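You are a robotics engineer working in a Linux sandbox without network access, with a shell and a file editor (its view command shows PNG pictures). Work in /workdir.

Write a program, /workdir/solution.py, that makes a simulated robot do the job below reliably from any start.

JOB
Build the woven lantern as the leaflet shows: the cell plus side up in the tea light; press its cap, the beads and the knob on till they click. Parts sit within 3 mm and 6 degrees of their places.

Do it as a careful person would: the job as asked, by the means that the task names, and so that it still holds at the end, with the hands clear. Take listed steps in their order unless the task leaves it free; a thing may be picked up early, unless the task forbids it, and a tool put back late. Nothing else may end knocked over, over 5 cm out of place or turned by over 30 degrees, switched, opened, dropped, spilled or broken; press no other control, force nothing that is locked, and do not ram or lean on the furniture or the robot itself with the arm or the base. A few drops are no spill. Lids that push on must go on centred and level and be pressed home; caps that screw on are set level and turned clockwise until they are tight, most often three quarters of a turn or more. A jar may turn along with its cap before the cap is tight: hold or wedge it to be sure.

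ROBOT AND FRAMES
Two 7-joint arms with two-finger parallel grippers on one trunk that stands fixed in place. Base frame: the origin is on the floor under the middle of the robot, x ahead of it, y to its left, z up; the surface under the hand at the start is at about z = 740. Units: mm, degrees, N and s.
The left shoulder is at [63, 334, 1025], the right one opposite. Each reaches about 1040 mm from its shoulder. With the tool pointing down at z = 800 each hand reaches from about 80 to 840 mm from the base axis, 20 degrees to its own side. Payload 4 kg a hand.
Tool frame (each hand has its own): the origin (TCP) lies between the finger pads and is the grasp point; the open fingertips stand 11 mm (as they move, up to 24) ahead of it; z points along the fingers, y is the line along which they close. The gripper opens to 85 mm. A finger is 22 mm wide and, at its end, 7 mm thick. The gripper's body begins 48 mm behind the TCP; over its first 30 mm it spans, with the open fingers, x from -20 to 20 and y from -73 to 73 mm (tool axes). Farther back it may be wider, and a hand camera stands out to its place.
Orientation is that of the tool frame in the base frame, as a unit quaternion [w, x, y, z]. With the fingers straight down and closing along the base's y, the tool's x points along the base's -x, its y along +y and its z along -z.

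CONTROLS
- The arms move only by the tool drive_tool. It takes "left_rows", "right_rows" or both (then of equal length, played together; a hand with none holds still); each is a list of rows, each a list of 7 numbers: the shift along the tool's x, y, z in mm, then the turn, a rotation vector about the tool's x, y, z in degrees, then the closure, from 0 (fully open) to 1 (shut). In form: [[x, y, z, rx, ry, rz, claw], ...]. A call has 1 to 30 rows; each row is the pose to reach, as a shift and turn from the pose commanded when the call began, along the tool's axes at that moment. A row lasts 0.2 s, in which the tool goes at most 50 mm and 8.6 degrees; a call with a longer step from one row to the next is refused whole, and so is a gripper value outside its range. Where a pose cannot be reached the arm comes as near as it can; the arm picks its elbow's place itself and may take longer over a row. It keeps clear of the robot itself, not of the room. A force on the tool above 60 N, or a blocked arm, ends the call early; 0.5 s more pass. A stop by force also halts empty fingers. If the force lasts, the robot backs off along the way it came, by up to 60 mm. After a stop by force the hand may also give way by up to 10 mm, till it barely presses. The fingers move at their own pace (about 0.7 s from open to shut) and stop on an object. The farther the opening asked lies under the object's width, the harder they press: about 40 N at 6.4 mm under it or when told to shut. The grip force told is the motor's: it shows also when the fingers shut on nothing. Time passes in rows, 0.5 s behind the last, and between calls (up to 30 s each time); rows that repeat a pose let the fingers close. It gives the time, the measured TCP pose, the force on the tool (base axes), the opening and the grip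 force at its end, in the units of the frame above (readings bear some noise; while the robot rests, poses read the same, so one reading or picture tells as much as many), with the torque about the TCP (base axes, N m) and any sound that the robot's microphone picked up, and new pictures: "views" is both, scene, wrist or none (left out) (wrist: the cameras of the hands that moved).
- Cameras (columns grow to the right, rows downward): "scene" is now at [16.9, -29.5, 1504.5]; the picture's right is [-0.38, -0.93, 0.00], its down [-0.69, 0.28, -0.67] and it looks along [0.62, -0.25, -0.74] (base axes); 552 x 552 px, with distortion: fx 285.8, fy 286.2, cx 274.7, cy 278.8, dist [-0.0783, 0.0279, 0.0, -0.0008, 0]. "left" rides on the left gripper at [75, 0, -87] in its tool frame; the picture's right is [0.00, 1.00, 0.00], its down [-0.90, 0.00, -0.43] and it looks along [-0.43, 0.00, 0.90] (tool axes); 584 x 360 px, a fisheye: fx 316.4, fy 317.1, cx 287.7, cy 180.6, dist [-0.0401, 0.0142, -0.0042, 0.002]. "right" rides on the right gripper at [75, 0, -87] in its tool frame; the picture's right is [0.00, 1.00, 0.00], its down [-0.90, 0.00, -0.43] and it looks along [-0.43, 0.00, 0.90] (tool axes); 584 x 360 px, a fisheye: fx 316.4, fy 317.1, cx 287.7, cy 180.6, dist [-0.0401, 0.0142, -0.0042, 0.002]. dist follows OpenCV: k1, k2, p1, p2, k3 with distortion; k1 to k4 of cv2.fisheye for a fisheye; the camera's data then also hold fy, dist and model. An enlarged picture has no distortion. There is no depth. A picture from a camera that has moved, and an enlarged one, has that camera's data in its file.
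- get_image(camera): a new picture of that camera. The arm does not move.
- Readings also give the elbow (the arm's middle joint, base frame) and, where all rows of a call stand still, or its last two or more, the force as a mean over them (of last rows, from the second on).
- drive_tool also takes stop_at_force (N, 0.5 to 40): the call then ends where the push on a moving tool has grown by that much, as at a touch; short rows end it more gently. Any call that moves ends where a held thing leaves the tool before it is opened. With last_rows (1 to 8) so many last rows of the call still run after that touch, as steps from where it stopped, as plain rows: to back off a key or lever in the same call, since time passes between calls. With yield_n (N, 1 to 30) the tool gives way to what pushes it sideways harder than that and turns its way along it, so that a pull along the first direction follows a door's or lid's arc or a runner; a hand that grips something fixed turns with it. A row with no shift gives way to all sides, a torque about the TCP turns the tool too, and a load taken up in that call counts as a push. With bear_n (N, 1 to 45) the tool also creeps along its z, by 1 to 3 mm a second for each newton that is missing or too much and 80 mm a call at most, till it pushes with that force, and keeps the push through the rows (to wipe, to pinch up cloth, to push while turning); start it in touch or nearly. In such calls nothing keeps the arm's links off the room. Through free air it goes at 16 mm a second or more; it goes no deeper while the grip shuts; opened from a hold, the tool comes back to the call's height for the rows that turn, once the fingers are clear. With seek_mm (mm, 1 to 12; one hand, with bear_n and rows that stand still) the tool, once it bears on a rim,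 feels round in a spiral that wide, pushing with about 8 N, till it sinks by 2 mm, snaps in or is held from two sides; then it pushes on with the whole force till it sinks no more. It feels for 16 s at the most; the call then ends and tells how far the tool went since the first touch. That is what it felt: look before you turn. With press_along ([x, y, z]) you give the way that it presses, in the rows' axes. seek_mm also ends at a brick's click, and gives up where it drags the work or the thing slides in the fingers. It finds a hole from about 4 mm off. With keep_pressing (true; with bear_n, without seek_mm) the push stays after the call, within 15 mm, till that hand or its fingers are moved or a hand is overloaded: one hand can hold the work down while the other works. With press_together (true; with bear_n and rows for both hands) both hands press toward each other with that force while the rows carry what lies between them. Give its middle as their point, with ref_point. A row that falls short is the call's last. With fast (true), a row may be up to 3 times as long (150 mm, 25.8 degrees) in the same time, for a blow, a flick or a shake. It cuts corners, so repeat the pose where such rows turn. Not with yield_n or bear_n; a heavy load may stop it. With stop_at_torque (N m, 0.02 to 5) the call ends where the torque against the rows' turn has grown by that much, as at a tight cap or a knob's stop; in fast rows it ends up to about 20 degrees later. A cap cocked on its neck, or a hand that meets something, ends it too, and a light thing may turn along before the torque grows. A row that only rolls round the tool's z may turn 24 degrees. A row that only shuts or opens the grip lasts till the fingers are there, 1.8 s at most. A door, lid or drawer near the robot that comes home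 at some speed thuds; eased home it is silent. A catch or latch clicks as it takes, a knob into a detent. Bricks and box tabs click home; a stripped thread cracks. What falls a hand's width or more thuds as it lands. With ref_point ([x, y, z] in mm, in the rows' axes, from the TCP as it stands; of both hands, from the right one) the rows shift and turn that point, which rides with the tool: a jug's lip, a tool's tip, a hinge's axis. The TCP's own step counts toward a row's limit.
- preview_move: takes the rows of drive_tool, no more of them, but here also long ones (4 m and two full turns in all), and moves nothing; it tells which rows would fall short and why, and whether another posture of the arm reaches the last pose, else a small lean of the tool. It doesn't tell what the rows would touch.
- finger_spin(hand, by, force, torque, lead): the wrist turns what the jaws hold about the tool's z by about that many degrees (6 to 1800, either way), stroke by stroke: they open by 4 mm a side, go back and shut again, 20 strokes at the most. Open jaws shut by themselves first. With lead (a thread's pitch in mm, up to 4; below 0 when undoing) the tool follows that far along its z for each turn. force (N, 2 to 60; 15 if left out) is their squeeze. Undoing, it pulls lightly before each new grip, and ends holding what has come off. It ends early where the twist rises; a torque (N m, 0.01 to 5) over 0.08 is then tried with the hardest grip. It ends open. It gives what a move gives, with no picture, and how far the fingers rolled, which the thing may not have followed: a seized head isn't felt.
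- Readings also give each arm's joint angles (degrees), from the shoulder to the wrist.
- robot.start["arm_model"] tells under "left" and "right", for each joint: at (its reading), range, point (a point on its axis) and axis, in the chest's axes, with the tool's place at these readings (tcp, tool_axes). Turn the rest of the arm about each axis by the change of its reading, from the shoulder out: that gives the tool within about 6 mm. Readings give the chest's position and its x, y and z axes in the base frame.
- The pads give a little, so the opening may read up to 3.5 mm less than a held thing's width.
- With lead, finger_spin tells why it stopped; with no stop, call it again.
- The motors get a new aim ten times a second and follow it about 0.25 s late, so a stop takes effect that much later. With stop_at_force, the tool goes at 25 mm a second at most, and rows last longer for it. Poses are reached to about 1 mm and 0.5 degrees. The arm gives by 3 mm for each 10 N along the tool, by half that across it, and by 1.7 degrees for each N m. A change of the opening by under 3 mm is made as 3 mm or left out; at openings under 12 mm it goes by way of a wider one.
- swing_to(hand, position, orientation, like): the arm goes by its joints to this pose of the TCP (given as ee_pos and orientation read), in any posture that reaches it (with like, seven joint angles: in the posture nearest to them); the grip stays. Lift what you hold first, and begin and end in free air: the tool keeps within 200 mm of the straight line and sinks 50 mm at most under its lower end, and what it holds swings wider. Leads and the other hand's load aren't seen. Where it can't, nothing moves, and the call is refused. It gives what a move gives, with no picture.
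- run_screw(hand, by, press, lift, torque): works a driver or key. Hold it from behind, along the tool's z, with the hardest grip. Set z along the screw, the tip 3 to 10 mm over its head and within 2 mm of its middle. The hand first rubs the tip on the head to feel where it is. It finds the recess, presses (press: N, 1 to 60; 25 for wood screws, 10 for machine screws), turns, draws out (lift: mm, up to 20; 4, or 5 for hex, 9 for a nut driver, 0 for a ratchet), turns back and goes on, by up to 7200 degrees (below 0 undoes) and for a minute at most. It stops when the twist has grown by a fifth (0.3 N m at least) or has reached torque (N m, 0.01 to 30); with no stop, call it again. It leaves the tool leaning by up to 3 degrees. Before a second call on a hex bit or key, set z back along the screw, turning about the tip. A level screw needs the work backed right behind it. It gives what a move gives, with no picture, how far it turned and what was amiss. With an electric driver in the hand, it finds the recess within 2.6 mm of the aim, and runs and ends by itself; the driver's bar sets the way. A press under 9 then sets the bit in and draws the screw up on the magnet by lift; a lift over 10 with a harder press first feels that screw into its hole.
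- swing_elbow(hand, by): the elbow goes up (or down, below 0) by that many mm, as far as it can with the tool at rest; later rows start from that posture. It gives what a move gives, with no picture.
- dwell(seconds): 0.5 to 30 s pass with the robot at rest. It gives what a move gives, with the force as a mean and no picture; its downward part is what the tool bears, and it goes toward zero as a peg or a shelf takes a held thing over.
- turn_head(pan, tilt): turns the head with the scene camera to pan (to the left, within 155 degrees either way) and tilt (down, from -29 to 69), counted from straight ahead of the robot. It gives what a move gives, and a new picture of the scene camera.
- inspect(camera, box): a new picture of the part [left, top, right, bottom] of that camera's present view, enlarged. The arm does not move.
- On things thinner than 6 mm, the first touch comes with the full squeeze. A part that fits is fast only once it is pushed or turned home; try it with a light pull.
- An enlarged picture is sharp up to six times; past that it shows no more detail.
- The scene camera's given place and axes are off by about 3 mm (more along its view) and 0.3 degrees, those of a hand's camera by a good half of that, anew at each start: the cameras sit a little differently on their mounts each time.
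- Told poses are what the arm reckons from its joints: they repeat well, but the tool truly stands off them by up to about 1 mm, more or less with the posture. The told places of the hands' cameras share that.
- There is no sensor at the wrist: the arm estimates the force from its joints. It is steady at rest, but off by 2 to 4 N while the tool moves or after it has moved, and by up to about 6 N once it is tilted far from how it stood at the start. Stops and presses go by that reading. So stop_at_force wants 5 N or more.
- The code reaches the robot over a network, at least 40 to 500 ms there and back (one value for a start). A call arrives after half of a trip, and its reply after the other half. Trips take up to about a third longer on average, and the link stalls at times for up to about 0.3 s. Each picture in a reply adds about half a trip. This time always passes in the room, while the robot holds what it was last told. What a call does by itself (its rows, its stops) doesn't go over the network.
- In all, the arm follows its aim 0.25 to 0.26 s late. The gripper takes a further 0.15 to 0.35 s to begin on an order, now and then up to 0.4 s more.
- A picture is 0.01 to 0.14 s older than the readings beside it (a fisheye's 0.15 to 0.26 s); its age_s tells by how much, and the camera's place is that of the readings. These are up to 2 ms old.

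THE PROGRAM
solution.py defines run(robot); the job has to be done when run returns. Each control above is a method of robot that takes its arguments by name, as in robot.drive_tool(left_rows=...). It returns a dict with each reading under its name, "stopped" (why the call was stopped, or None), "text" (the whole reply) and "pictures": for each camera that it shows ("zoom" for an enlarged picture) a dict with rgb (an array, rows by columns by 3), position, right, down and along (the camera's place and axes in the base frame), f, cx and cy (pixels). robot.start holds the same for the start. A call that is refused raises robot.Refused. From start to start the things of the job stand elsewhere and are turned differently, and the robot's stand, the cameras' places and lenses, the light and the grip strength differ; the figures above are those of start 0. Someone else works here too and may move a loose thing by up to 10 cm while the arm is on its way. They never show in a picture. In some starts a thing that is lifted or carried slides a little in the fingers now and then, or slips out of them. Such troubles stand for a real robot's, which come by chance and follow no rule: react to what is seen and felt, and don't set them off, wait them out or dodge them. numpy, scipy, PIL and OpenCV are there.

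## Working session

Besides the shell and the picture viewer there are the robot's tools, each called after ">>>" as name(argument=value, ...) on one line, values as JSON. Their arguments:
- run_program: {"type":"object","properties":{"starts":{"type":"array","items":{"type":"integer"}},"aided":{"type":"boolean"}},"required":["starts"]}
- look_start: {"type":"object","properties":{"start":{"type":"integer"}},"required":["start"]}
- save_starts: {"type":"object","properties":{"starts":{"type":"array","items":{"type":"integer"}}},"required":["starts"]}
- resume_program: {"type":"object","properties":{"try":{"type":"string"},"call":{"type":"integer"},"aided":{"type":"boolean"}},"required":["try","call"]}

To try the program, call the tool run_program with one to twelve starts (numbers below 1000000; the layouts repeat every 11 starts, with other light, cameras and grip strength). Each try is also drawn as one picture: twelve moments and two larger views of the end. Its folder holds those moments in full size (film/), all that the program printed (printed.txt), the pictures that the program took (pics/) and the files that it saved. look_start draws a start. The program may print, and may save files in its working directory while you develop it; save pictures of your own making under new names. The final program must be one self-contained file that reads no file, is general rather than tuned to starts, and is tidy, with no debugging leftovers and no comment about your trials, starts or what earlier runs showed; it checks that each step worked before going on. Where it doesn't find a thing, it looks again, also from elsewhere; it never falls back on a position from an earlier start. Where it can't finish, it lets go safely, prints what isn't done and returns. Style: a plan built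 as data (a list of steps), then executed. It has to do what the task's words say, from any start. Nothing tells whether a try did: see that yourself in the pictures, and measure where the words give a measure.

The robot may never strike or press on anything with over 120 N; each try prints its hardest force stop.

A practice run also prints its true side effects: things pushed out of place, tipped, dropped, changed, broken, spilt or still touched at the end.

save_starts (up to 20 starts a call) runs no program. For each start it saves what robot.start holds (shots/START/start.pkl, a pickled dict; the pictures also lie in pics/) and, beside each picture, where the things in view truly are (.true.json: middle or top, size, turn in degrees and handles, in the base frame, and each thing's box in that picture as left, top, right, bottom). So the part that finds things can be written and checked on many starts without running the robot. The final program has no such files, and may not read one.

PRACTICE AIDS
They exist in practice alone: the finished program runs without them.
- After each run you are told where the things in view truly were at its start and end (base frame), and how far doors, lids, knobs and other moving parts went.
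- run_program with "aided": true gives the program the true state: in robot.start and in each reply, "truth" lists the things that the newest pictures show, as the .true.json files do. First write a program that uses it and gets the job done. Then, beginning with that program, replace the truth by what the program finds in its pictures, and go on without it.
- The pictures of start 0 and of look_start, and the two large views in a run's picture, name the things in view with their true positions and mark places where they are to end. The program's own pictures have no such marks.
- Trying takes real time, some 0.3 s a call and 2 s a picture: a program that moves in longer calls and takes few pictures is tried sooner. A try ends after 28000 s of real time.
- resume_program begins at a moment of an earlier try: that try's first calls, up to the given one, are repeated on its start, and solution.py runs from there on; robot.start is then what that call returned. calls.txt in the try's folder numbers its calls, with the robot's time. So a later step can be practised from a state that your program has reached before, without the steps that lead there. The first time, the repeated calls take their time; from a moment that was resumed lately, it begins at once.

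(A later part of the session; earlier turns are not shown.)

```bash
cd /workdir && cat src/60_kinds.py src/62_strays.py
```

```text
# ---------------------------------------------------------------- the kinds of parts, and the plan

@dataclass(frozen=True, eq=False)
class Kind:
    """How a kind of part is handled. Lengths are in the part's own frame."""
    name: str
    shape: Shape
    width: float            # between the pads
    grips: tuple            # where the pads may meet it: point, line of closing, awkwardness
    depth: float            # how far the fingertips reach past that point
    entry: float            # from its first touch to its seat
    play: tuple = (1.0, 1.0)    # how far off along x and y it still goes in
    period: float = 0.0     # the turn after which it looks the same; 0 if it is round
    feet: tuple = ((0, 0, 0),)  # the points that have to meet their places
    drop: float = 0.0       # how far above its seat the fingers have to stop
    guided: float = 2.2     # how much higher than that it may be let go
    lift: float = 8.0       # straight up, to get it free
    crown: tuple = ()       # the points where it may be pressed down
    clicks: bool = False

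    @property
    def is_ball(self):
        return bool(self.shape.balls)


def round_grips(z):
    return tuple(((0, 0, z), axis, 0) for axis in ring(24)[:12])


X, Y = (1, 0, 0), (0, 1, 0)
TEA_LIGHT = Kind("tea light", body_shape(), 38, round_grips(6), depth=3, entry=7, drop=4)
CELL = Kind("cell", cell_shape(), 24.5, round_grips(3.5), depth=2, entry=3.7, drop=2.2)
CAP = Kind("cap", cap_shape(), 38.8, round_grips(7), depth=5, entry=5, play=(0.8, 0.8), drop=1.5,
           crown=((0, 0, 11),), clicks=True)
SHADE = Kind("shade", shade_shape(), 56.6, round_grips(56), depth=12, entry=7, play=(0.8, 0.8))
POST = Kind("post", post_shape(), 14, (((0, 0, 88), X, 0), ((0, 0, 88), Y, 0)), depth=12, entry=12, period=90,
            feet=((0, 0, -12),), guided=7, lift=18, crown=((0, 0, 120),))
PANEL = Kind("panel", panel_shape(), 2.4, tuple(((x, 0, 91), Y, abs(x) / 10) for x in (0, -10, 10)), depth=9,
             entry=POST_HEIGHT, play=(0.9, 0.6), period=180, feet=((-42, 0, 0), (42, 0, 0)), guided=70, lift=21,
             crown=((0, 0, 100),))
FRAME = Kind("frame", frame_shape(), 27,
             tuple((44.5 * out + aside * np.cross(UP, out) + 5 * UP, out, abs(aside) / 2)
                   for out in ring(4) for aside in (0, -14, 14)),
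             depth=3.5, entry=18, period=90, feet=tuple((POST_SPAN * i, POST_SPAN * j, 0) for i, j in CORNERS),
             guided=9, crown=tuple(44.5 * ring(4) + FRAME_THICK * UP))
BEAD = Kind("bead", bead_shape(1), 18.8, round_grips(8.5), depth=6, entry=10, drop=1.5,
            crown=((0, 0, 17.4),), clicks=True)
ARCH = Kind("arch", arch_shape(), 3, (((0, 0, 44), Y, 0), ((-19, 0, 41), Y, 6), ((19, 0, 41), Y, 6)), depth=9, entry=7,
            play=(1.0, 0.4), period=180, feet=((-44, 0, -7), (44, 0, -7)), lift=21, crown=((-19, 0, 49), (19, 0, 49)))
KNOB = Kind("knob", bead_shape(1.31), 24.8, round_grips(11), depth=7.5, entry=9, drop=1.5,
            crown=((0, 0, 22.8),), clicks=True)


@dataclass(eq=False)
class Part:
    kind: Kind
    pose: np.ndarray
    colour: str = ""

    @property
    def thing(self):
        return self.kind.shape, self.pose

    @property
    def corners(self):
        return apply(self.pose, self.kind.shape.corners)

    def moved_to(self, T):
        return Part(self.kind, T, self.colour)


@dataclass(frozen=True)
class Step:
    name: str
    kind: Kind
    place: tuple            # x, y, z and turn, from the middle of the base's top
    on: tuple = ()          # the parts that take it, if the base doesn't
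    colour: str = ""


def post_name(i, j):
    return f"{'far' if i > 0 else 'near'} {'left' if j > 0 else 'right'} post"


DECK = POST_HEIGHT + FRAME_THICK
POST_ORDER = ((1, -1), (-1, -1), (1, 1), (-1, 1))
PLAN = [
    Step("tea light", TEA_LIGHT, (0, 0, 0, 0)),
    Step("cell", CELL, (0, 0, 10.3, 0), ("tea light",)),
    Step("cap", CAP, (0, 0, 9, 0), ("tea light",)),
    Step("shade", SHADE, (0, 0, 0, 0)),
    *[Step(post_name(i, j), POST, (POST_SPAN * i, POST_SPAN * j, 0, 0)) for i, j in POST_ORDER],
    Step("far panel", PANEL, (POST_SPAN, 0, 0, 90), (post_name(1, 1), post_name(1, -1)), "red"),
    Step("right panel", PANEL, (0, -POST_SPAN, 0, 0), (post_name(1, -1), post_name(-1, -1)), "blue"),
    Step("left panel", PANEL, (0, POST_SPAN, 0, 0), (post_name(1, 1), post_name(-1, 1)), "blue"),
    Step("near panel", PANEL, (-POST_SPAN, 0, 0, 90), (post_name(-1, 1), post_name(-1, -1)), "red"),
    Step("frame", FRAME, (0, 0, POST_HEIGHT, 0), tuple(post_name(i, j) for i, j in CORNERS)),
    *[Step("bead on the " + post_name(i, j), BEAD, (POST_SPAN * i, POST_SPAN * j, DECK, 0), ("frame",))
      for i, j in POST_ORDER],
    Step("red arch", ARCH, (0, 0, DECK, 0), ("frame",), "red"),
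    Step("blue arch", ARCH, (0, 0, DECK, 90), ("frame",), "blue"),
    Step("knob", KNOB, (0, 0, DECK + ARCH_RADIUS, 0), ("blue arch",)),
]
STEPS = {step.name: step for step in PLAN}

# ---------------------------------------------------------------- finding a part that has fallen, however it lies

WHITE = ("white", "pale")
MATERIALS = {"tea light": WHITE, "cell": WHITE, "cap": WHITE, "shade": ("straw", *WHITE), "post": ("wood",),
             "frame": ("wood",), "bead": ("gold",), "knob": ("red",)}


class Evidence:
    """For the room around a place: how well the survey's pictures allow that a part's material is there."""

    CELL = 3.0

    def __init__(self, survey, part, known, table):
        self.origin = np.array([*part.pose[:2, 3] - 270, table - 6])
        grid = self.origin + self.CELL * np.stack(np.meshgrid(*map(np.arange, (180, 180, 66)), indexing="ij"), axis=-1)
        points = grid.reshape(-1, 66, 3)
        seen, allowed = [], 1.0
        for view, colours in zip(survey.views, survey.colours):
            material = np.max([colours[name] for name in MATERIALS.get(part.kind.name, [part.colour])], axis=0)
            weave = np.ones((13, 13) if part.kind is PANEL else (5, 5))
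            material = cv2.morphologyEx(material.astype(np.float32), cv2.MORPH_CLOSE, weave) * survey.unhidden
            covered = 1 - survey.unhidden
            for shape, T in known:
                for hull in shape.hulls:
                    cv2.fillConvexPoly(covered, cv2.convexHull(view.project(apply(T, hull)).astype(np.int32)), 1)
            pixels = np.clip(view.project(points), 0, np.array(covered.shape[::-1]) - 1)
            seen.append(sample(material * (1 - 0.4 * covered), pixels))
            allowed = np.minimum(allowed, sample(np.maximum(material, covered), pixels))
        self.grid = (allowed * np.sort(seen, axis=0)[-3:].mean(axis=0)).reshape(grid.shape[:3])
        filled = self.grid > 0.05
        self.grid[filled] *= (clearance(grid[filled], known) > 0) & (grid[filled][:, 2] > table - 1)

    def at(self, points, blur):
        return map_coordinates(gaussian_filter(self.grid, blur), np.moveaxis(points - self.origin, -1, 0) / self.CELL, order=1)


def likely_poses(evidence, shape):
    """Poses in which the shape is filled with its material and has none around it, as (score, pose), the best first."""
    cloud = RANDOM.uniform(shape.corners.min(axis=0) - 8, shape.corners.max(axis=0) + 8, (20000, 3))
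    gap, middle = shape.distance(cloud), shape.middle
    probes = np.vstack([cloud[gap < 0][:70], cloud[(gap > 4) & (gap < 8)][:70]]) - middle

    def scores(places, turns, blur):
        points = places[:, None] + probes @ turns.as_matrix().transpose(0, 2, 1)
        inside, around = evidence.at(points, blur).reshape(-1, 2, 70).mean(axis=2).T
        return inside - 0.8 * around

    count, cells = 60000, np.argwhere(evidence.grid >= 0.4 * evidence.grid.max())
    angles = RANDOM.uniform(0, 360, (count, 3))
    angles[::2, :2] = 90 * (angles[::2, :2] // 90)
    turns = Rotation.from_euler("zxz", angles, degrees=True)
    places = evidence.origin + evidence.CELL * RANDOM.choice(cells, count) - turns.apply(RANDOM.choice(probes[:70], count))
    order = np.argsort(-scores(places, turns, 1.0))
    best = order[np.sort(np.unique(places[order] // 12, axis=0, return_index=True)[1])[:120]]
    for step in np.geomspace(6, 0.7, 16):
        parents = np.repeat(best, 50)
        change = step * RANDOM.normal(size=(len(parents), 6)) * (np.arange(len(parents)) % 50 / 50)[:, None]
        places = places[parents] + change[:, :3]
        turns = Rotation.from_rotvec(change[:, 3:] / probes.std()) * turns[parents]
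        merit = scores(places, turns, step / 6)
        best = merit.reshape(-1, 50).argmax(axis=1) + 50 * np.arange(len(best))
    found = []
    for k in best[np.argsort(-merit[best])]:
        if all(norm(places[k] - apply(T, middle)) > 14 for _, T in found):
            found.append((merit[k], pose(places[k], turns[k].as_rotvec(degrees=True)) @ pose(-middle)))
    return found


def turned_about_middle(shape, T, turn):
    return T @ pose(shape.middle, turn) @ pose(-shape.middle)


def how_it_lies(kind, guess, views, others):
    """Try every way up at about this pose; gives the pose that the pictures bear out best, and how well."""
    shape = kind.shape
    if kind.period:
        turns = [(0, 180, 0), (0, 90 * (kind is PANEL), 45 * (kind is POST)), (0, 0, 0)]
        spread = (3, 3, 3, 4, 4, 12 if kind is POST else 4)
    else:
        guess = pose(apply(guess, shape.middle) - shape.middle)
        turns = [(0, 0, 0), (180, 0, 0)] + [lean * axis for lean in (30, 60, 90, 120, 150) for axis in ring(12)]
        spread = (3, 3, 3, 7, 7, 0)

    def refined(T, share):
        T, quality = fit(shape, T, np.multiply(spread, share), views, others, T @ pose(shape.middle))
        return (quality - 0.35) * sum(len(visible_edges(shape, T, view, others)[0]) for view in views), quality, T

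    tries = sorted((refined(turned_about_middle(shape, guess, turn), 1) for turn in turns), key=lambda t: -t[0])
    _, quality, T = max(tries[:1] + [refined(T, share) for _, _, T in tries[:3] for share in (1, 0.4)], key=lambda t: t[0])
    return T, quality
```

```bash
cd /workdir && cat src/65_bench.py src/40_hand.py
```

```text
# ---------------------------------------------------------------- what stands where

class Bench:
    """What is known of the table: its fixtures, the parts in the racks and the lantern so far."""

    def __init__(self, survey, base):
        self.survey, self.base = survey, base
        self.table = base[2, 3] - BASE_TOP
        self.built, self.stock, self.passed_over = {}, [], []
        self.fixtures = [(JIG, base), *self.find_bounds()]
        posts, cards = self.find_rack("post rack", POST_RACK), self.find_rack("card rack", CARD_RACK)
        self.stock += [Part(POST, posts @ shift(27 * i, 27 * j, 18)) for i, j in CORNERS]
        for slot in (cards @ shift(y=46 * (k - 2.5)) for k in range(6)):
            if card := survey.card_in(slot):
                kind, height = (PANEL, 5) if card[0] == "panel" else (ARCH, 12)
                self.stock.append(Part(kind, slot @ shift(z=height), card[1]))

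    def find_rack(self, name, shape):
        found = self.survey.find(name, 0.7)
        if not found:
            raise Trouble(f"the {name} is not to be seen")
        T = shift(z=self.table - TABLE) @ found[0][1]
        self.fixtures.append((shape, T))
        return T

    def find_bounds(self):
        """The wall at the table's right end and the leaflet that leans behind the kit."""
        survey, (x, y) = self.survey, self.base[:2, 3]
        bare = survey.layer(0, "table")
        wall = survey.ys[(bare.mean(axis=0) < 0.25) & (survey.ys < y)].max(initial=survey.ys[0])
        foot = survey.xs[(bare[:, np.abs(survey.ys - y) < 150].mean(axis=1) < 0.15)
                         & (survey.xs > x)].min(initial=survey.xs[-1])
        leaflet = [(foot + back, side, z) for side in (-1000, 1000) for back, z in ((0, 0), (400, 0), (180, 400))]
        return [(Shape().box((0, 1200), (wall - 400, wall), (0, 900)), shift(z=self.table)),
                (Shape().solid(leaflet), shift(z=self.table))]

    def lantern(self, but=()):
        return [(BASE, self.base)] + [part.thing for name, part in self.built.items() if name not in but]

    def landmarks(self):
        """The parts that show best where the lantern is."""
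        if "frame" in self.built:
            return [self.built["frame"].thing]
        return [(BASE, self.base)] + [(POST.shape, self.seat(STEPS[name]))
                                      for name, part in self.built.items() if part.kind is POST]

    def obstacles(self, but=None):
        return self.fixtures + self.lantern() + [part.thing for part in self.stock if part is not but]

    def shift_lantern(self, change):
        self.base = change @ self.base
        for part in self.built.values():
            part.pose = change @ part.pose

    def candidates(self, step, near):
        """The parts that may serve this step, the likeliest first."""
        parts = [part for part in self.stock if (part.kind, part.colour) == (step.kind, step.colour)]
        parts.sort(key=lambda part: norm(part.pose[:3, 3] - near))
        if step.kind.name in LOOKS:
            raised = shift(z=self.table - TABLE + (PEDESTAL if step.kind is CELL else 0))
            parts += [Part(step.kind, raised @ T) for _, T in self.survey.find(step.kind.name, 0.68)
                      if clearance(apply(T, [(0, 0, 5)]), self.fixtures)[0] > 3]
        return [part for part in parts
                if all(kind is not step.kind or norm(part.pose[:2, 3] - spot) > 10 for kind, spot in self.passed_over)]

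    def clutter(self, but):
        """A map of how high unknown and loose things stand, apart from this part."""
        known = np.zeros_like(self.survey.heights)
        for shape, T in self.fixtures + [but.thing]:
            outline = self.survey.cells(apply(T, shape.corners)).round().astype(np.int32)
            cv2.fillConvexPoly(known, cv2.convexHull(outline), 1)
        return self.survey.heights * (1 - cv2.dilate(known, np.ones((7, 7))))

    def seat(self, step):
        """Where the part belongs, going by how the parts that take it really stand."""
        meant = self.base @ pose(step.place[:3], (0, 0, step.place[3]))
        takers = [self.built[name] for name in step.on]
        if len(takers) == 1:
            on, height = takers[0].pose, step.place[2] - STEPS[step.on[0]].place[2]
            turn = turned(z=wrap(yaw_of(on) - yaw_of(self.base), 90) * (takers[0].kind is FRAME))
            middle = apply(on, (0, 0, height + step.kind.entry)) - step.kind.entry * UP
            return at(turn @ self.base, middle) @ pose((*step.place[:2], 0), (0, 0, step.place[3]))
        if takers:
            tops = np.array([apply(post.pose, (0, 0, step.place[2] + step.kind.entry)) for post in takers])
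            holes = apply(self.base, POST_SPAN * np.sign(apply(inv(self.base), tops)))
            a, b = ((points - points.mean(axis=0))[:, :2] @ (1, 1j) for points in (holes, tops))
            turn = turned(z=np.degrees(np.angle(np.sum(b * a.conj()))))
            return at(turn @ meant, (*tops.mean(axis=0)[:2], meant[2, 3]))
        return meant


def alike(kind, T):
    """The poses in which the part looks as it does at T."""
    return [T @ turned(z=turn) for turn in np.arange(0, 360, kind.period or 15)]


def nearest_alike(kind, T, wanted):
    return min(alike(kind, T), key=lambda U: norm(turn_of(inv(U) @ wanted)))


# ---------------------------------------------------------------- choosing a hold

def holds(part):
    """Every way to hold the part, as (awkwardness, tool pose), the easiest first."""
    kind, floor, found = part.kind, part.corners[:, 2].min(), []
    for (point, axis, awkwardness), way in product(kind.grips, (1, -1)):
        T, y = pose(apply(part.pose, point)), way * part.pose[:3, :3] @ axis
        if abs(y[2]) > 0.9:
            continue
        z = unit(y[2] * y - UP)
        T[:3, :3] = np.column_stack([np.cross(y, z), y, z])
        room = T[2, 3] - floor - 1.4
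        for tilt in range(-65, 66, 5):
            sin, cos = abs(np.sin(np.radians(tilt))) + 1e-9, np.cos(np.radians(tilt))
            inset = min(11, room / 2 / sin)
            depth = min(kind.depth, (room - inset * sin) / cos)
            hold = T @ turned(y=tilt) @ shift(np.sign(tilt) * (11 - inset), 0, depth - fingertips(kind.width))
            wanted = 15 if kind is POST else 0
            found.append((awkwardness + abs(tilt - wanted) / 3 + abs(heading(hold) - 175) / 60, hold))
    return sorted(found, key=lambda option: option[0])


def gripped_point(kind, in_hand):
    """Where the pads meet a part that has this pose in the tool frame."""
    return min(apply(in_hand, [grip[0] for grip in kind.grips]), key=lambda point: norm(point - (0, 0, 15)))


def crowding(hold, opening, things, margin):
    """What it costs that the gripper comes so near these things; infinite if it would touch one."""
    skin = gripper_skin(opening)
    room = clearance(apply(hold, skin), things) - margin * np.where(skin[:, 2] < -16, 2.5, 1)
    return np.inf if room.min() < 0 else 12 * ramp(room.min(), 8, 0) ** 2


def choose_seat(hand, bench, step, in_hand):
    """Of the like-looking ways that the held part can sit, the handiest, as (cost, pose)."""
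    kind, best = step.kind, (np.inf, None)
    seats = [(abs(heading(T @ inv(in_hand)) - 175) / 60, T) for T in alike(kind, bench.seat(step))]
    for cost, seat in sorted(seats, key=lambda option: option[0]):
        hold = shift(z=kind.drop + 1) @ seat @ inv(in_hand)
        if cost < best[0] and hand.can_take_up(hold) and hand.can_take_up(shift(z=kind.entry + 15) @ hold):
            cost += crowding(hold, kind.width + RELEASE, bench.obstacles(), 0)
            best = min(best, (cost, seat), key=lambda option: option[0])
            if not kind.period and cost < np.inf:
                break
    return best


def choose_hold(hand, bench, part, later, known_as=None):
    """The hold that keeps clearest of the part's neighbours; later tells what its pose in the fingers will cost."""
    opening, obstacles, clutter = part.kind.width + PLAY, bench.obstacles(known_as or part), bench.clutter(part)
    spreads = [(cv2.dilate(clutter, cv2.getStructuringElement(cv2.MORPH_ELLIPSE, (n, n))), weight)
               for n, weight in ((1, 1.0), (5, 0.2), (11, 0.05))]
    best = np.inf, None
    for cost, hold in holds(part):
        if cost > best[0] - 3:
            break
        if not (hand.can_take_up(hold) and hand.can_take_up(shift(z=part.kind.lift) @ hold)):
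            continue
        points = apply(hold, gripper_skin(opening))
        if points[:, 2].min() < bench.table + 0.5:
            continue
        for heights, weight in spreads:
            under = sample(heights, bench.survey.cells(points)[None], cv2.INTER_NEAREST)[0]
            cost += weight * np.sum((under > 0) & (under > points[:, 2] - bench.table))
        if cost < best[0]:
            cost += crowding(hold, opening, obstacles, 2.0)
        if cost < best[0]:
            best = min(best, (cost + later(inv(hold) @ part.pose), hold), key=lambda option: option[0])
    if best[1] is not None:  #DEV
        note('  hold', p6(part.pose), 'yaw %.0f tilt %.0f cost %.1f' % (heading(best[1]), np.degrees(np.arcsin(best[1][2, 0])), best[0]), apply(inv(part.pose) @ best[1], (0, 0, 15)).round())  #DEV
    return best[1]

# ---------------------------------------------------------------- the hands

WIDEST = 85.0
PLAY, RELEASE = 13.0, 10.0     # how much wider than a part the fingers open, to take it and to let it go
CAMERA_AT = np.array([75.0, 0.0, -87.0])
CAMERA_ALONG = np.array([-0.432, 0.0, 0.902])
WRIST_BEHIND = 310.0
UPPER_ARM, FOREARM, ARM_LENGTH = 421.0, 314.0, 724.0


def tool(position, yaw=180.0, tilt=0.0):
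    """A tool pose, fingers down. At yaw 180 the camera is on the far side; tilt swings the fingers toward it."""
    return pose(position, (0, 0, yaw)) @ turned(y=180 + tilt)


def swing_of(T):
    """The rotation vector that swings the fingers from straight down to the way they point at T."""
    return unit(np.cross(T[:3, 2], UP)) * (180 - lean_of(T))


def heading(T):
    """The yaw of a tool pose, counted the way that the right wrist can turn."""
    return (yaw_of(pose(turn=-swing_of(T)) @ T) + 200) % 360 - 20


def under_way(A, B, share):
    """A tool pose between two others that asks no more of the wrist than they do."""
    position, swing, yaw = ((1 - share) * a + share * b for a, b in
                            ((A[:3, 3], B[:3, 3]), (swing_of(A), swing_of(B)), (heading(A), heading(B))))
    return pose(position, swing) @ tool((0, 0, 0), yaw)


def fingertips(width):
    """How far the fingertips stand ahead of the TCP at this opening."""
    return float(np.sqrt(57.1 ** 2 - (width / 2 - 5.5) ** 2)) - 32.6


def gripper_solids(width):
    """The corners of the convex pieces of the fingers, the gripper's body with the wrist, and the camera."""
    tip, gap = fingertips(width), width / 2
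    boxes = [((-40, 40), (-43, 43), (-330, -100)), ((-20, 20), (-30, 30), (-100, -48)),
             ((60, 100), (-17, 17), (-120, -84)), ((-54, -30), (-17, 17), (-122, -84))]
    links = ((gap + 1, tip - 37), (gap + 29, tip - 44), (gap + 33, tip - 50), (63 + gap / 3, -62), (40, -95), (3, -80))
    solids = []
    for s in (-1, 1):
        boxes += [((-11, 11), (s * gap, s * (gap + 7)), (tip - 38, tip)),
                  ((-8, 8), (s * (gap + 6), s * (gap + 14)), (tip - 40, tip - 6))]
        solids.append([(x, s * y, z) for x in (-19, 19) for y, z in links])
    return [np.array(corners, float) for corners in solids + [list(product(*box)) for box in boxes]]


@lru_cache(maxsize=None)
def gripper_shape(width):
    shape = Shape()
    for corners in gripper_solids(width):
        shape.solid(corners)
    return shape


@lru_cache(maxsize=None)
def gripper_skin(width):
    """Points on the outside of the gripper and the wrist, in the tool frame."""
    clouds = []
    for corners in gripper_solids(width):
        pitch = 3.0 if corners[:, 2].max() > 0 else 7.0 if corners[:, 2].min() > -200 else 14.0
        for a, b, c in corners[ConvexHull(corners).simplices]:
            u, v = np.meshgrid(*[np.linspace(0, 1, int(norm(end - a) / pitch) + 2) for end in (b, c)])
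            u, v = u[u + v < 1.001, None], v[u + v < 1.001, None]
            clouds.append(a + u * (b - a) + v * (c - a))
    return np.unique(np.vstack(clouds).round(1), axis=0)


class Hand:
    """One arm with its gripper and camera, moved by poses in the base frame."""

    def __init__(self, robot, side):
        self.robot, self.side = robot, side
        start = robot.start
        self.shoulder = np.add(start["chest position"], start["arm_model"][side]["point"][1])
        self.mount = np.eye(4)
        self.clicks = 0
        self.read(start)
        self.aim = self.pose
        self.opening = min(self.width, WIDEST)
        self.lens = View(start["pictures"][side])
        self.camera_on_tool = inv(self.pose) @ self.lens.told

    @property
    def thing(self):
        return gripper_shape(self.width), self.pose

    def read(self, reply):
        w, x, y, z = reply[self.side + "_orientation"]
        self.pose = pose(reply[self.side + "_ee_pos"], Rotation.from_quat([x, y, z, w]).as_rotvec(degrees=True))
        self.force = np.array(reply[self.side + "_contact_force"], float)
        self.width = reply[self.side + "_width"]
        self.squeeze = reply[self.side + "_gripper_force"]
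        self.joints = np.array(reply[self.side + "_joint angles"], float)
        self.stopped = reply["stopped"] or ("out of reach" if "out of reach" in reply["text"] else None)
        self.clicks += "snap" in str(reply.get("heard"))
        devread(self, reply)  #DEV

    def drive(self, poses, **options):
        """Run one call through these poses."""
        claw = float(np.clip(1 - self.opening / WIDEST, 0, 1))
        steps = [inv(self.aim) @ T for T in poses]
        rows = [[*map(float, step[:3, 3]), *map(float, turn_of(step)), claw] for step in steps]
        self.read(self.robot.drive_tool(**{self.side + "_rows": rows}, **options))
        off = norm(self.pose[:3, 3] - poses[-1][:3, 3]) + norm(turn_of(inv(self.pose) @ poses[-1]))
        pushed = norm(self.force) > 5
        if self.stopped or "bear_n" in options or (off > 3.5 and not pushed):
            self.aim = self.pose
        else:
            self.aim = poses[-1] if pushed else between(poses[-1], self.pose, 0.4)

    def move(self, *waypoints, step=40.0, **options):
        """Go straight from waypoint to waypoint, by at most step mm a row. False if something stopped it."""
        poses, here = [], self.aim
        for goal in waypoints:
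            count = int(np.ceil(max(norm(goal[:3, 3] - here[:3, 3]) / step, norm(turn_of(inv(here) @ goal)) / 8, 1)))
            poses += [between(here, goal, (k + 1) / count) for k in range(count)]
            here = goal
        for first in range(0, len(poses), 29):
            part = poses[first:first + 29]
            self.drive(part + part[-1:], **options)
            if self.stopped:
                return False
            if first + 29 < len(poses) and norm(self.aim[:3, 3] - part[-1][:3, 3]) > 3:
                return False
            if first + 29 < len(poses):
                self.aim = part[-1]
        return True

    def settle(self, goal, points=((0, 0, 20),), within=(0.6, 0.6, 0.7), axes=np.eye(3)):
        """Approach the goal anew, which beats the arm's dead band, until these points of the tool frame are there."""
        for _ in range(5):
            off = (apply(self.pose, points) - apply(goal, points)) @ axes
            if self.stopped or (np.abs(off) < within).all():
                return
            self.drive([shift(0, 1.5, 3) @ goal] * 2 + [goal] * 2)
        note('   unsettled', off.round(2).tolist())  #DEV

    def swing_to(self, goal):
        """Go by the joints, where a straight way fails. It needs much free room."""
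        x, y, z, w = map(float, Rotation.from_matrix(goal[:3, :3]).as_quat())
        try:
            self.read(self.robot.swing_to(hand=self.side, position=goal[:3, 3].tolist(), orientation=[w, x, y, z]))
        except self.robot.Refused as refusal:
            raise Trouble(f"the {self.side} arm is stuck") from refusal
        self.aim = self.pose

    def raise_elbow(self):
        if abs(self.joints[2]) > 30:
            self.read(self.robot.swing_elbow(hand=self.side, by=200))
            self.aim, self.stopped = self.pose, None
            note('   elbow', self.joints)  #DEV

    def spare_reach(self, T):
        return ARM_LENGTH - norm(apply(T, (0, 0, -WRIST_BEHIND)) - self.shoulder)

    def can_take_up(self, T):
        """Whether the arm gets to this pose with its elbow up and no joint near its end."""
        span = apply(T, (0, 0, -WRIST_BEHIND)) - self.shoulder
        if not (norm(span) <= ARM_LENGTH and norm(span[:2]) > 250 and 50 <= heading(T) <= 310):
            return False
        droop = np.arccos((FOREARM ** 2 + span @ span - UPPER_ARM ** 2) / (2 * FOREARM * norm(span)))
        droop -= np.arcsin(unit(span)[2])
        forearm = np.cos(droop) * unit(span * (1, 1, 0)) - np.sin(droop) * UP
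        return forearm @ T[:3, 2] > np.cos(np.radians(110))

    def within_reach(self, T):
        """T, drawn in toward the shoulder at the same height if it lies too far out."""
        while self.spare_reach(T) < 0:
            T = pose(2 * unit((self.shoulder - apply(T, (0, 0, -WRIST_BEHIND))) * (1, 1, 0))) @ T
        return T

    def grip(self, opening):
        self.opening = opening
        self.drive([self.aim] * 3)
        if self.stopped:
            self.drive([self.aim] * 3)

    def grip_gently(self, width):
        """Grip a frail thing no harder than it takes. The fingers heed only large changes, so they start afresh."""
        self.grip(width - 3)
        for under in (4, 5):
            if self.squeeze < 4:
                self.grip(width + PLAY)
                self.grip(width - under)

    def grips(self, width):
        """Whether the fingers press on something that may be this wide."""
        return self.width > width / 2 and self.squeeze > 1.5

    def picture(self):
        return View(self.robot.get_image(camera=self.side)["pictures"][self.side], self.mount)

    def enlarged(self, points, margin=10.0):
        """An enlarged picture that shows these points and margin mm around them."""
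        self.lens.camera = self.pose @ self.camera_on_tool @ self.mount
        points = np.atleast_2d(points)
        size = np.array(self.lens.rgb.shape[1::-1])
        pixels = np.clip(self.lens.project(points), 0, size)
        low, high = pixels.min(axis=0), pixels.max(axis=0)
        half = max(48, (high - low).max() / 2 + margin * self.lens.focal[0] / norm(points - self.lens.eye).min())
        middle = np.clip((low + high) / 2, np.minimum(half, size / 2), size - np.minimum(half, size / 2))
        box = np.concatenate([np.maximum(middle - half, 0), np.minimum(middle + half, size)])
        reply = self.robot.inspect(camera=self.side, box=[int(round(v)) for v in box])
        return View(reply["pictures"]["zoom"], self.mount, [self.thing])
```

```bash
cd /workdir && cat src/10_geometry.py src/20_shapes.py src/25_parts.py
```

```text
from dataclasses import dataclass
from functools import cached_property, lru_cache
from itertools import product

import cv2
import numpy as np
from scipy.ndimage import gaussian_filter, map_coordinates
from scipy.optimize import least_squares
from scipy.spatial import ConvexHull
from scipy.spatial.transform import Rotation

RANDOM = np.random.default_rng(0)


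class Trouble(Exception):
    """A step did not go as planned."""


# ---------------------------------------------------------------- poses (4 x 4, mm and degrees)

def pose(position=(0, 0, 0), turn=(0, 0, 0)):
    """The pose with this position and this rotation vector."""
    T = np.eye(4)
    T[:3, :3] = Rotation.from_rotvec(np.array(turn, float), degrees=True).as_matrix()
    T[:3, 3] = position
    return T


def shift(x=0.0, y=0.0, z=0.0):
    return pose((x, y, z))


def turned(x=0.0, y=0.0, z=0.0):
    return pose(turn=(x, y, z))


def inv(T):
    return np.linalg.inv(T)


def apply(T, points):
    return np.asarray(points, float) @ T[:3, :3].T + T[:3, 3]


def turn_of(T):
    return Rotation.from_matrix(T[:3, :3]).as_rotvec(degrees=True)


def yaw_of(T):
    return float(np.degrees(np.arctan2(T[1, 0], T[0, 0])))


def lean_of(T):
    return float(np.degrees(np.arccos(np.clip(T[2, 2], -1, 1))))


def at(T, position):
    """T's orientation at another position."""
    T = T.copy()
    T[:3, 3] = position
    return T


def between(A, B, share):
    """The pose that lies this share of the way from A to B."""
    return at(A @ pose(turn=share * turn_of(inv(A) @ B)), A[:3, 3] + share * (B[:3, 3] - A[:3, 3]))


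def norm(v):
    return np.linalg.norm(v, axis=-1)


def unit(v):
    v = np.asarray(v, float)
    return v / np.maximum(norm(v), 1e-9)[..., None]


def ramp(value, none, full):
    return np.clip((value - none) / (full - none), 0, 1)


def wrap(angle, period=360.0):
    return (angle + period / 2) % period - period / 2


# ---------------------------------------------------------------- shapes

class Shape:
    """A thing as the cameras see it: its edges, and convex solids that hide what lies behind them."""

    def __init__(self):
        self.points, self.tangents = np.zeros((0, 3)), np.zeros((0, 3))
        self.corners = np.zeros((0, 3))
        self.hulls, self.solids, self.walls, self.balls = [], [], [], []

    def line(self, corners, step, closed=False):
        corners = np.array(corners, float)
        ends = np.roll(corners, -1, axis=0) if closed else corners[1:]
        for a, b in zip(corners, ends):
            count = max(1, int(round(norm(b - a) / step)))
            share = (np.arange(count)[:, None] + 0.75) / (count + 0.5)
            self.points = np.vstack([self.points, a + share * (b - a)])
            self.tangents = np.vstack([self.tangents, np.tile(unit(b - a), (count, 1))])
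        return self

    def rectangle(self, x, y, z, half_x, half_y, step):
        return self.line([(x + i * half_x, y + j * half_y, z) for i, j in CORNERS], step, closed=True)

    def circle(self, radius, z, count=48):
        rim = ring(count)
        self.points = np.vstack([self.points, radius * rim + (0, 0, z)])
        self.tangents = np.vstack([self.tangents, np.cross(UP, rim)])
        return self

    def solid(self, corners):
        self.corners = np.vstack([self.corners, corners])
        self.hulls.append(corners)
        self.solids.append(np.unique(ConvexHull(corners).equations.round(6), axis=0))
        return self

    def box(self, xs, ys, zs):
        return self.solid([(x, y, z) for x in xs for y in ys for z in zs])

    def outlines(self, radius, low, high, step):
        """The two lines where an upright cylinder turns away from the eye."""
        self.walls.append((radius, np.arange(low + step, high - step / 2, step)))
        return self

    def drum(self, radius, low, high):
        return self.solid(np.vstack([radius * ring(24) + (0, 0, z) for z in (low, high)]))

    def tube(self, inner, outer, low, high):
        for a, b in zip(ring(12), np.roll(ring(12), 1, axis=0)):
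            self.solid([r * c + (0, 0, z) for r in (inner, outer) for c in (a, b) for z in (low, high)])
        return self

    def ball(self, profile):
        """A convex turned piece with this profile of (radius, z); only its outline counts as an edge."""
        self.balls.append(np.array(profile, float))
        return self.solid(np.vstack([radius * ring(12) + (0, 0, z) for radius, z in profile]))

    def edges(self, eye):
        """Points and directions of the edges and outlines, for an eye in the shape's own frame."""
        points, tangents = [self.points], [self.tangents]
        for radius, heights in self.walls:
            if norm(eye[:2]) > 1.2 * radius:
                for side in (-1, 1):
                    angle = np.arctan2(eye[1], eye[0]) + side * np.arccos(radius / norm(eye[:2]))
                    points.append([(radius * np.cos(angle), radius * np.sin(angle), z) for z in heights])
                    tangents.append(np.tile(UP, (len(heights), 1)))
        for profile in self.balls:
            sight, size = eye - (0, 0, profile[:, 1].mean()), profile[:, 0].max()
            a = unit(np.cross(sight, (0.01, 0.02, 1)))
            rim = ring(int(6 * size)) @ np.array([a, unit(np.cross(sight, a)), UP])
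            normals = rim + sight * size / norm(sight) ** 2
            radii, zs = profile[(np.column_stack([norm(normals[:, :2]), normals[:, 2]]) @ profile.T).argmax(axis=1)].T
            points.append(np.column_stack([radii[:, None] * unit(normals[:, :2]), zs]))
            tangents.append(np.cross(unit(sight), rim))
        return np.vstack(points), np.vstack(tangents)

    def hides(self, points, eye, margin):
        """Which points (in the shape's frame) its solids, grown by the margin, hide from the eye."""
        hidden = np.zeros(len(points), bool)
        for planes in self.solids:
            height = points @ planes[:, :3].T + planes[:, 3] - margin
            rate = (eye - points) @ planes[:, :3].T
            rate[np.abs(rate) < 1e-9] = 1e-9
            cut = -height / rate
            enter = np.where(rate < 0, cut, 0).max(axis=1).clip(0)
            leave = np.where(rate > 0, cut, 1).min(axis=1).clip(None, 1)
            hidden |= (enter < leave) & (leave < 1)
        return hidden

    @cached_property
    def middle(self):
        """About where its weight is centred; every shape here is balanced about its z axis."""
        cloud = RANDOM.uniform(self.corners.min(axis=0), self.corners.max(axis=0), (20000, 3))
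        return cloud[self.distance(cloud) < 0].mean(axis=0) * UP

    def distance(self, points):
        """About how far these points (in the shape's frame) lie outside it."""
        return np.min([(points @ planes[:, :3].T + planes[:, 3]).max(axis=1) for planes in self.solids], axis=0)


class Assembly:
    """Several things, given as (shape, pose), that are seen as one shape."""

    def __init__(self, things):
        self.things = things

    def edges(self, eye):
        found = [(T, *shape.edges(apply(inv(T), eye))) for shape, T in self.things]
        return (np.vstack([apply(T, points) for T, points, _ in found]),
                np.vstack([tangents @ T[:3, :3].T for T, _, tangents in found]))

    def hides(self, points, eye, margin):
        return np.any([shape.hides(apply(inv(T), points), apply(inv(T), eye), margin) for shape, T in self.things], axis=0)


def clearance(points, things, most=15.0):
    """How far each point lies outside these things, given as (shape, pose); at most so far."""
    room = np.full(len(points), most)
    for shape, T in things:
        local = apply(inv(T), points)
        near = ((local > shape.corners.min(axis=0) - most) & (local < shape.corners.max(axis=0) + most)).all(axis=1)
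        if near.any():
            room[near] = np.minimum(room[near], shape.distance(local[near]))
    return room


def ring(count):
    angle = np.arange(count) * 2 * np.pi / count
    return np.column_stack([np.cos(angle), np.sin(angle), np.zeros(count)])


UP = np.array([0.0, 0.0, 1.0])
CORNERS = ((1, 1), (-1, 1), (-1, -1), (1, -1))


# ---------------------------------------------------------------- the parts of the kit (mm)

TABLE = 740.0
BASE_TOP = 26.0
POST_SPAN = 46.0
POST_HEIGHT = 102.0
FRAME_THICK = 8.0
ARCH_RADIUS = 51.0
PEDESTAL = 14.0
BEAD_PROFILE = np.array([(7.45, 0), (9.03, 2.9), (9.55, 9.2), (8.15, 13.5), (4.65, 16.8), (0, 17.4)])


def base_shape():
    """Origin: the middle of its top."""
    shape = Shape().rectangle(0, 0, 0, 58, 58, 6).circle(25.4, 7, 36).box((-58, 58), (-58, 58), (-16, 0))
    for i, j in CORNERS:
        shape.rectangle(i * POST_SPAN, j * POST_SPAN, 0, 5.1, 5.1, 1.7)
    return shape.tube(20.5, 25.4, 0, 7)


def jig_shape():
    """Origin: that of the base."""
    return Shape().box((-66, 66), (-66, 66), (-BASE_TOP, -7))


def body_shape():
    shape = Shape().drum(19, 0, 9).circle(19, 0).circle(19, 9).circle(16.5, 14).circle(5, 10.3, 30)
    return shape.tube(13.7, 16.5, 9, 14)


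def cell_shape():
    return Shape().drum(12.25, 0, 5).circle(12.25, 0, 24).circle(12.25, 5, 72)


def cap_shape():
    flame = np.vstack([r * ring(8) + (0, 0, z) for r, z in ((2, 11), (4.5, 18), (3.8, 24), (0.8, 31))])
    return Shape().drum(19.4, 0, 11).outlines(19.4, 0, 11, 2).circle(19.4, 0, 60).circle(19.4, 11, 60).solid(flame)


def shade_shape():
    return Shape().tube(26, 28.3, 0, 70).outlines(28.3, 0, 70, 4).circle(28.3, 0, 60).circle(28.3, 70, 60)


def post_shape():
    """Origin: where the tenon meets the shaft."""
    shape = Shape().drum(3, POST_HEIGHT, POST_HEIGHT + 18).outlines(3, POST_HEIGHT, POST_HEIGHT + 15, 1.5)
    shape.box((-3, 3), (-3, 3), (0, POST_HEIGHT)).box((-4.7, 4.7), (-4.7, 4.7), (-12, 0))
    for i, j in CORNERS:
        shape.box((1.8 * i, 7 * i), (1.8 * j, 7 * j), (0, POST_HEIGHT))
        shape.line([(6.85 * i, 6.85 * j, 1), (6.85 * i, 6.85 * j, POST_HEIGHT - 1)], 4)
        for x, y in ((1.9 * i, 6.9 * j), (6.9 * i, 1.9 * j)):
            shape.line([(x, y, 1), (x, y, POST_HEIGHT - 5)], 7)
        shape.line([(4.7 * i, 4.7 * j, -10.5), (4.7 * i, 4.7 * j, -1)], 1.5)
        shape.line([(2 * i, 6.9 * j, 0), (6.9 * i, 6.9 * j, 0), (6.9 * i, 2 * j, 0)], 1.6)
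        shape.rectangle(4.95 * i, 4.95 * j, POST_HEIGHT, 2, 2, 1.3)
    return shape


def panel_shape():
    """Origin: the middle of its lower edge, which runs along x."""
    half = [(39.2, 0), (42.4, 3.2), (42.4, 96.8), (39.2, 100)]
    outline = half + [(-x, z) for x, z in half[::-1]]
    shape = Shape().solid([(x, y, z) for x, z in outline for y in (-1.2, 1.2)])
    for y in (-1.2, 1.2):
        shape.line([(x, y, z) for x, z in outline], 3, closed=True)
    for x, z in outline:
        shape.line([(x, -0.8, z), (x, 0.8, z)], 0.4)
    return shape


def frame_shape():
    shape = Shape()
    for z in (0, FRAME_THICK):
        shape.rectangle(0, 0, z, 58, 58, 6).rectangle(0, 0, z, 31, 31, 6)
    for i, j in CORNERS:
        shape.rectangle(i * POST_SPAN, j * POST_SPAN, FRAME_THICK, 3.5, 3.5, 2.4)
    for s in (-1, 1):
        shape.box((-58, 58), (31 * s, 58 * s), (0, FRAME_THICK)).box((31 * s, 58 * s), (-58, 58), (0, FRAME_THICK))
        shape.rectangle(44 * s, 0, FRAME_THICK, 5.3, 1.9, 2.6).rectangle(0, 44 * s, FRAME_THICK, 1.9, 5.3, 2.6)
    return shape


def arch_shape():
    """Origin: the middle between its feet, which lie along x."""
    shape = Shape()
    bow = np.array([(np.cos(a), 0, np.sin(a)) for a in np.radians(np.arange(0, 181, 5))])
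    for y in (-1.5, 1.5):
        for radius in (ARCH_RADIUS - 14, ARCH_RADIUS):
            shape.line(radius * bow[:18] + (0, y, 0), 4).line(radius * bow[19:] + (0, y, 0), 4)
        for x in (-44, 44):
            shape.line([(x - 5, y, 0), (x - 5, y, -5), (x - 3.5, y, -7), (x + 3.5, y, -7), (x + 5, y, -5),
                        (x + 5, y, 0)], 2.5)
    shape.box((-49, -39), (-1.5, 1.5), (-7, 0)).box((39, 49), (-1.5, 1.5), (-7, 0))
    for k in range(0, 36, 3):
        shape.solid([r * c + (0, y, 0) for r in (ARCH_RADIUS - 13.6, ARCH_RADIUS) for y in (-1.5, 1.5)
                     for c in bow[max(k - 1, 0):k + 4]])
    return shape


def bead_shape(scale):
    """Origin: the middle of its flat side, which has the hole."""
    return Shape().ball(scale * BEAD_PROFILE).circle(3.2, 0, 24)


BASE, JIG = base_shape(), jig_shape()
POST_RACK = Shape().box((-46, 46), (-46, 46), (0, 18))
CARD_RACK = Shape().box((-61, 61), (-131, 131), (0, 21))
```

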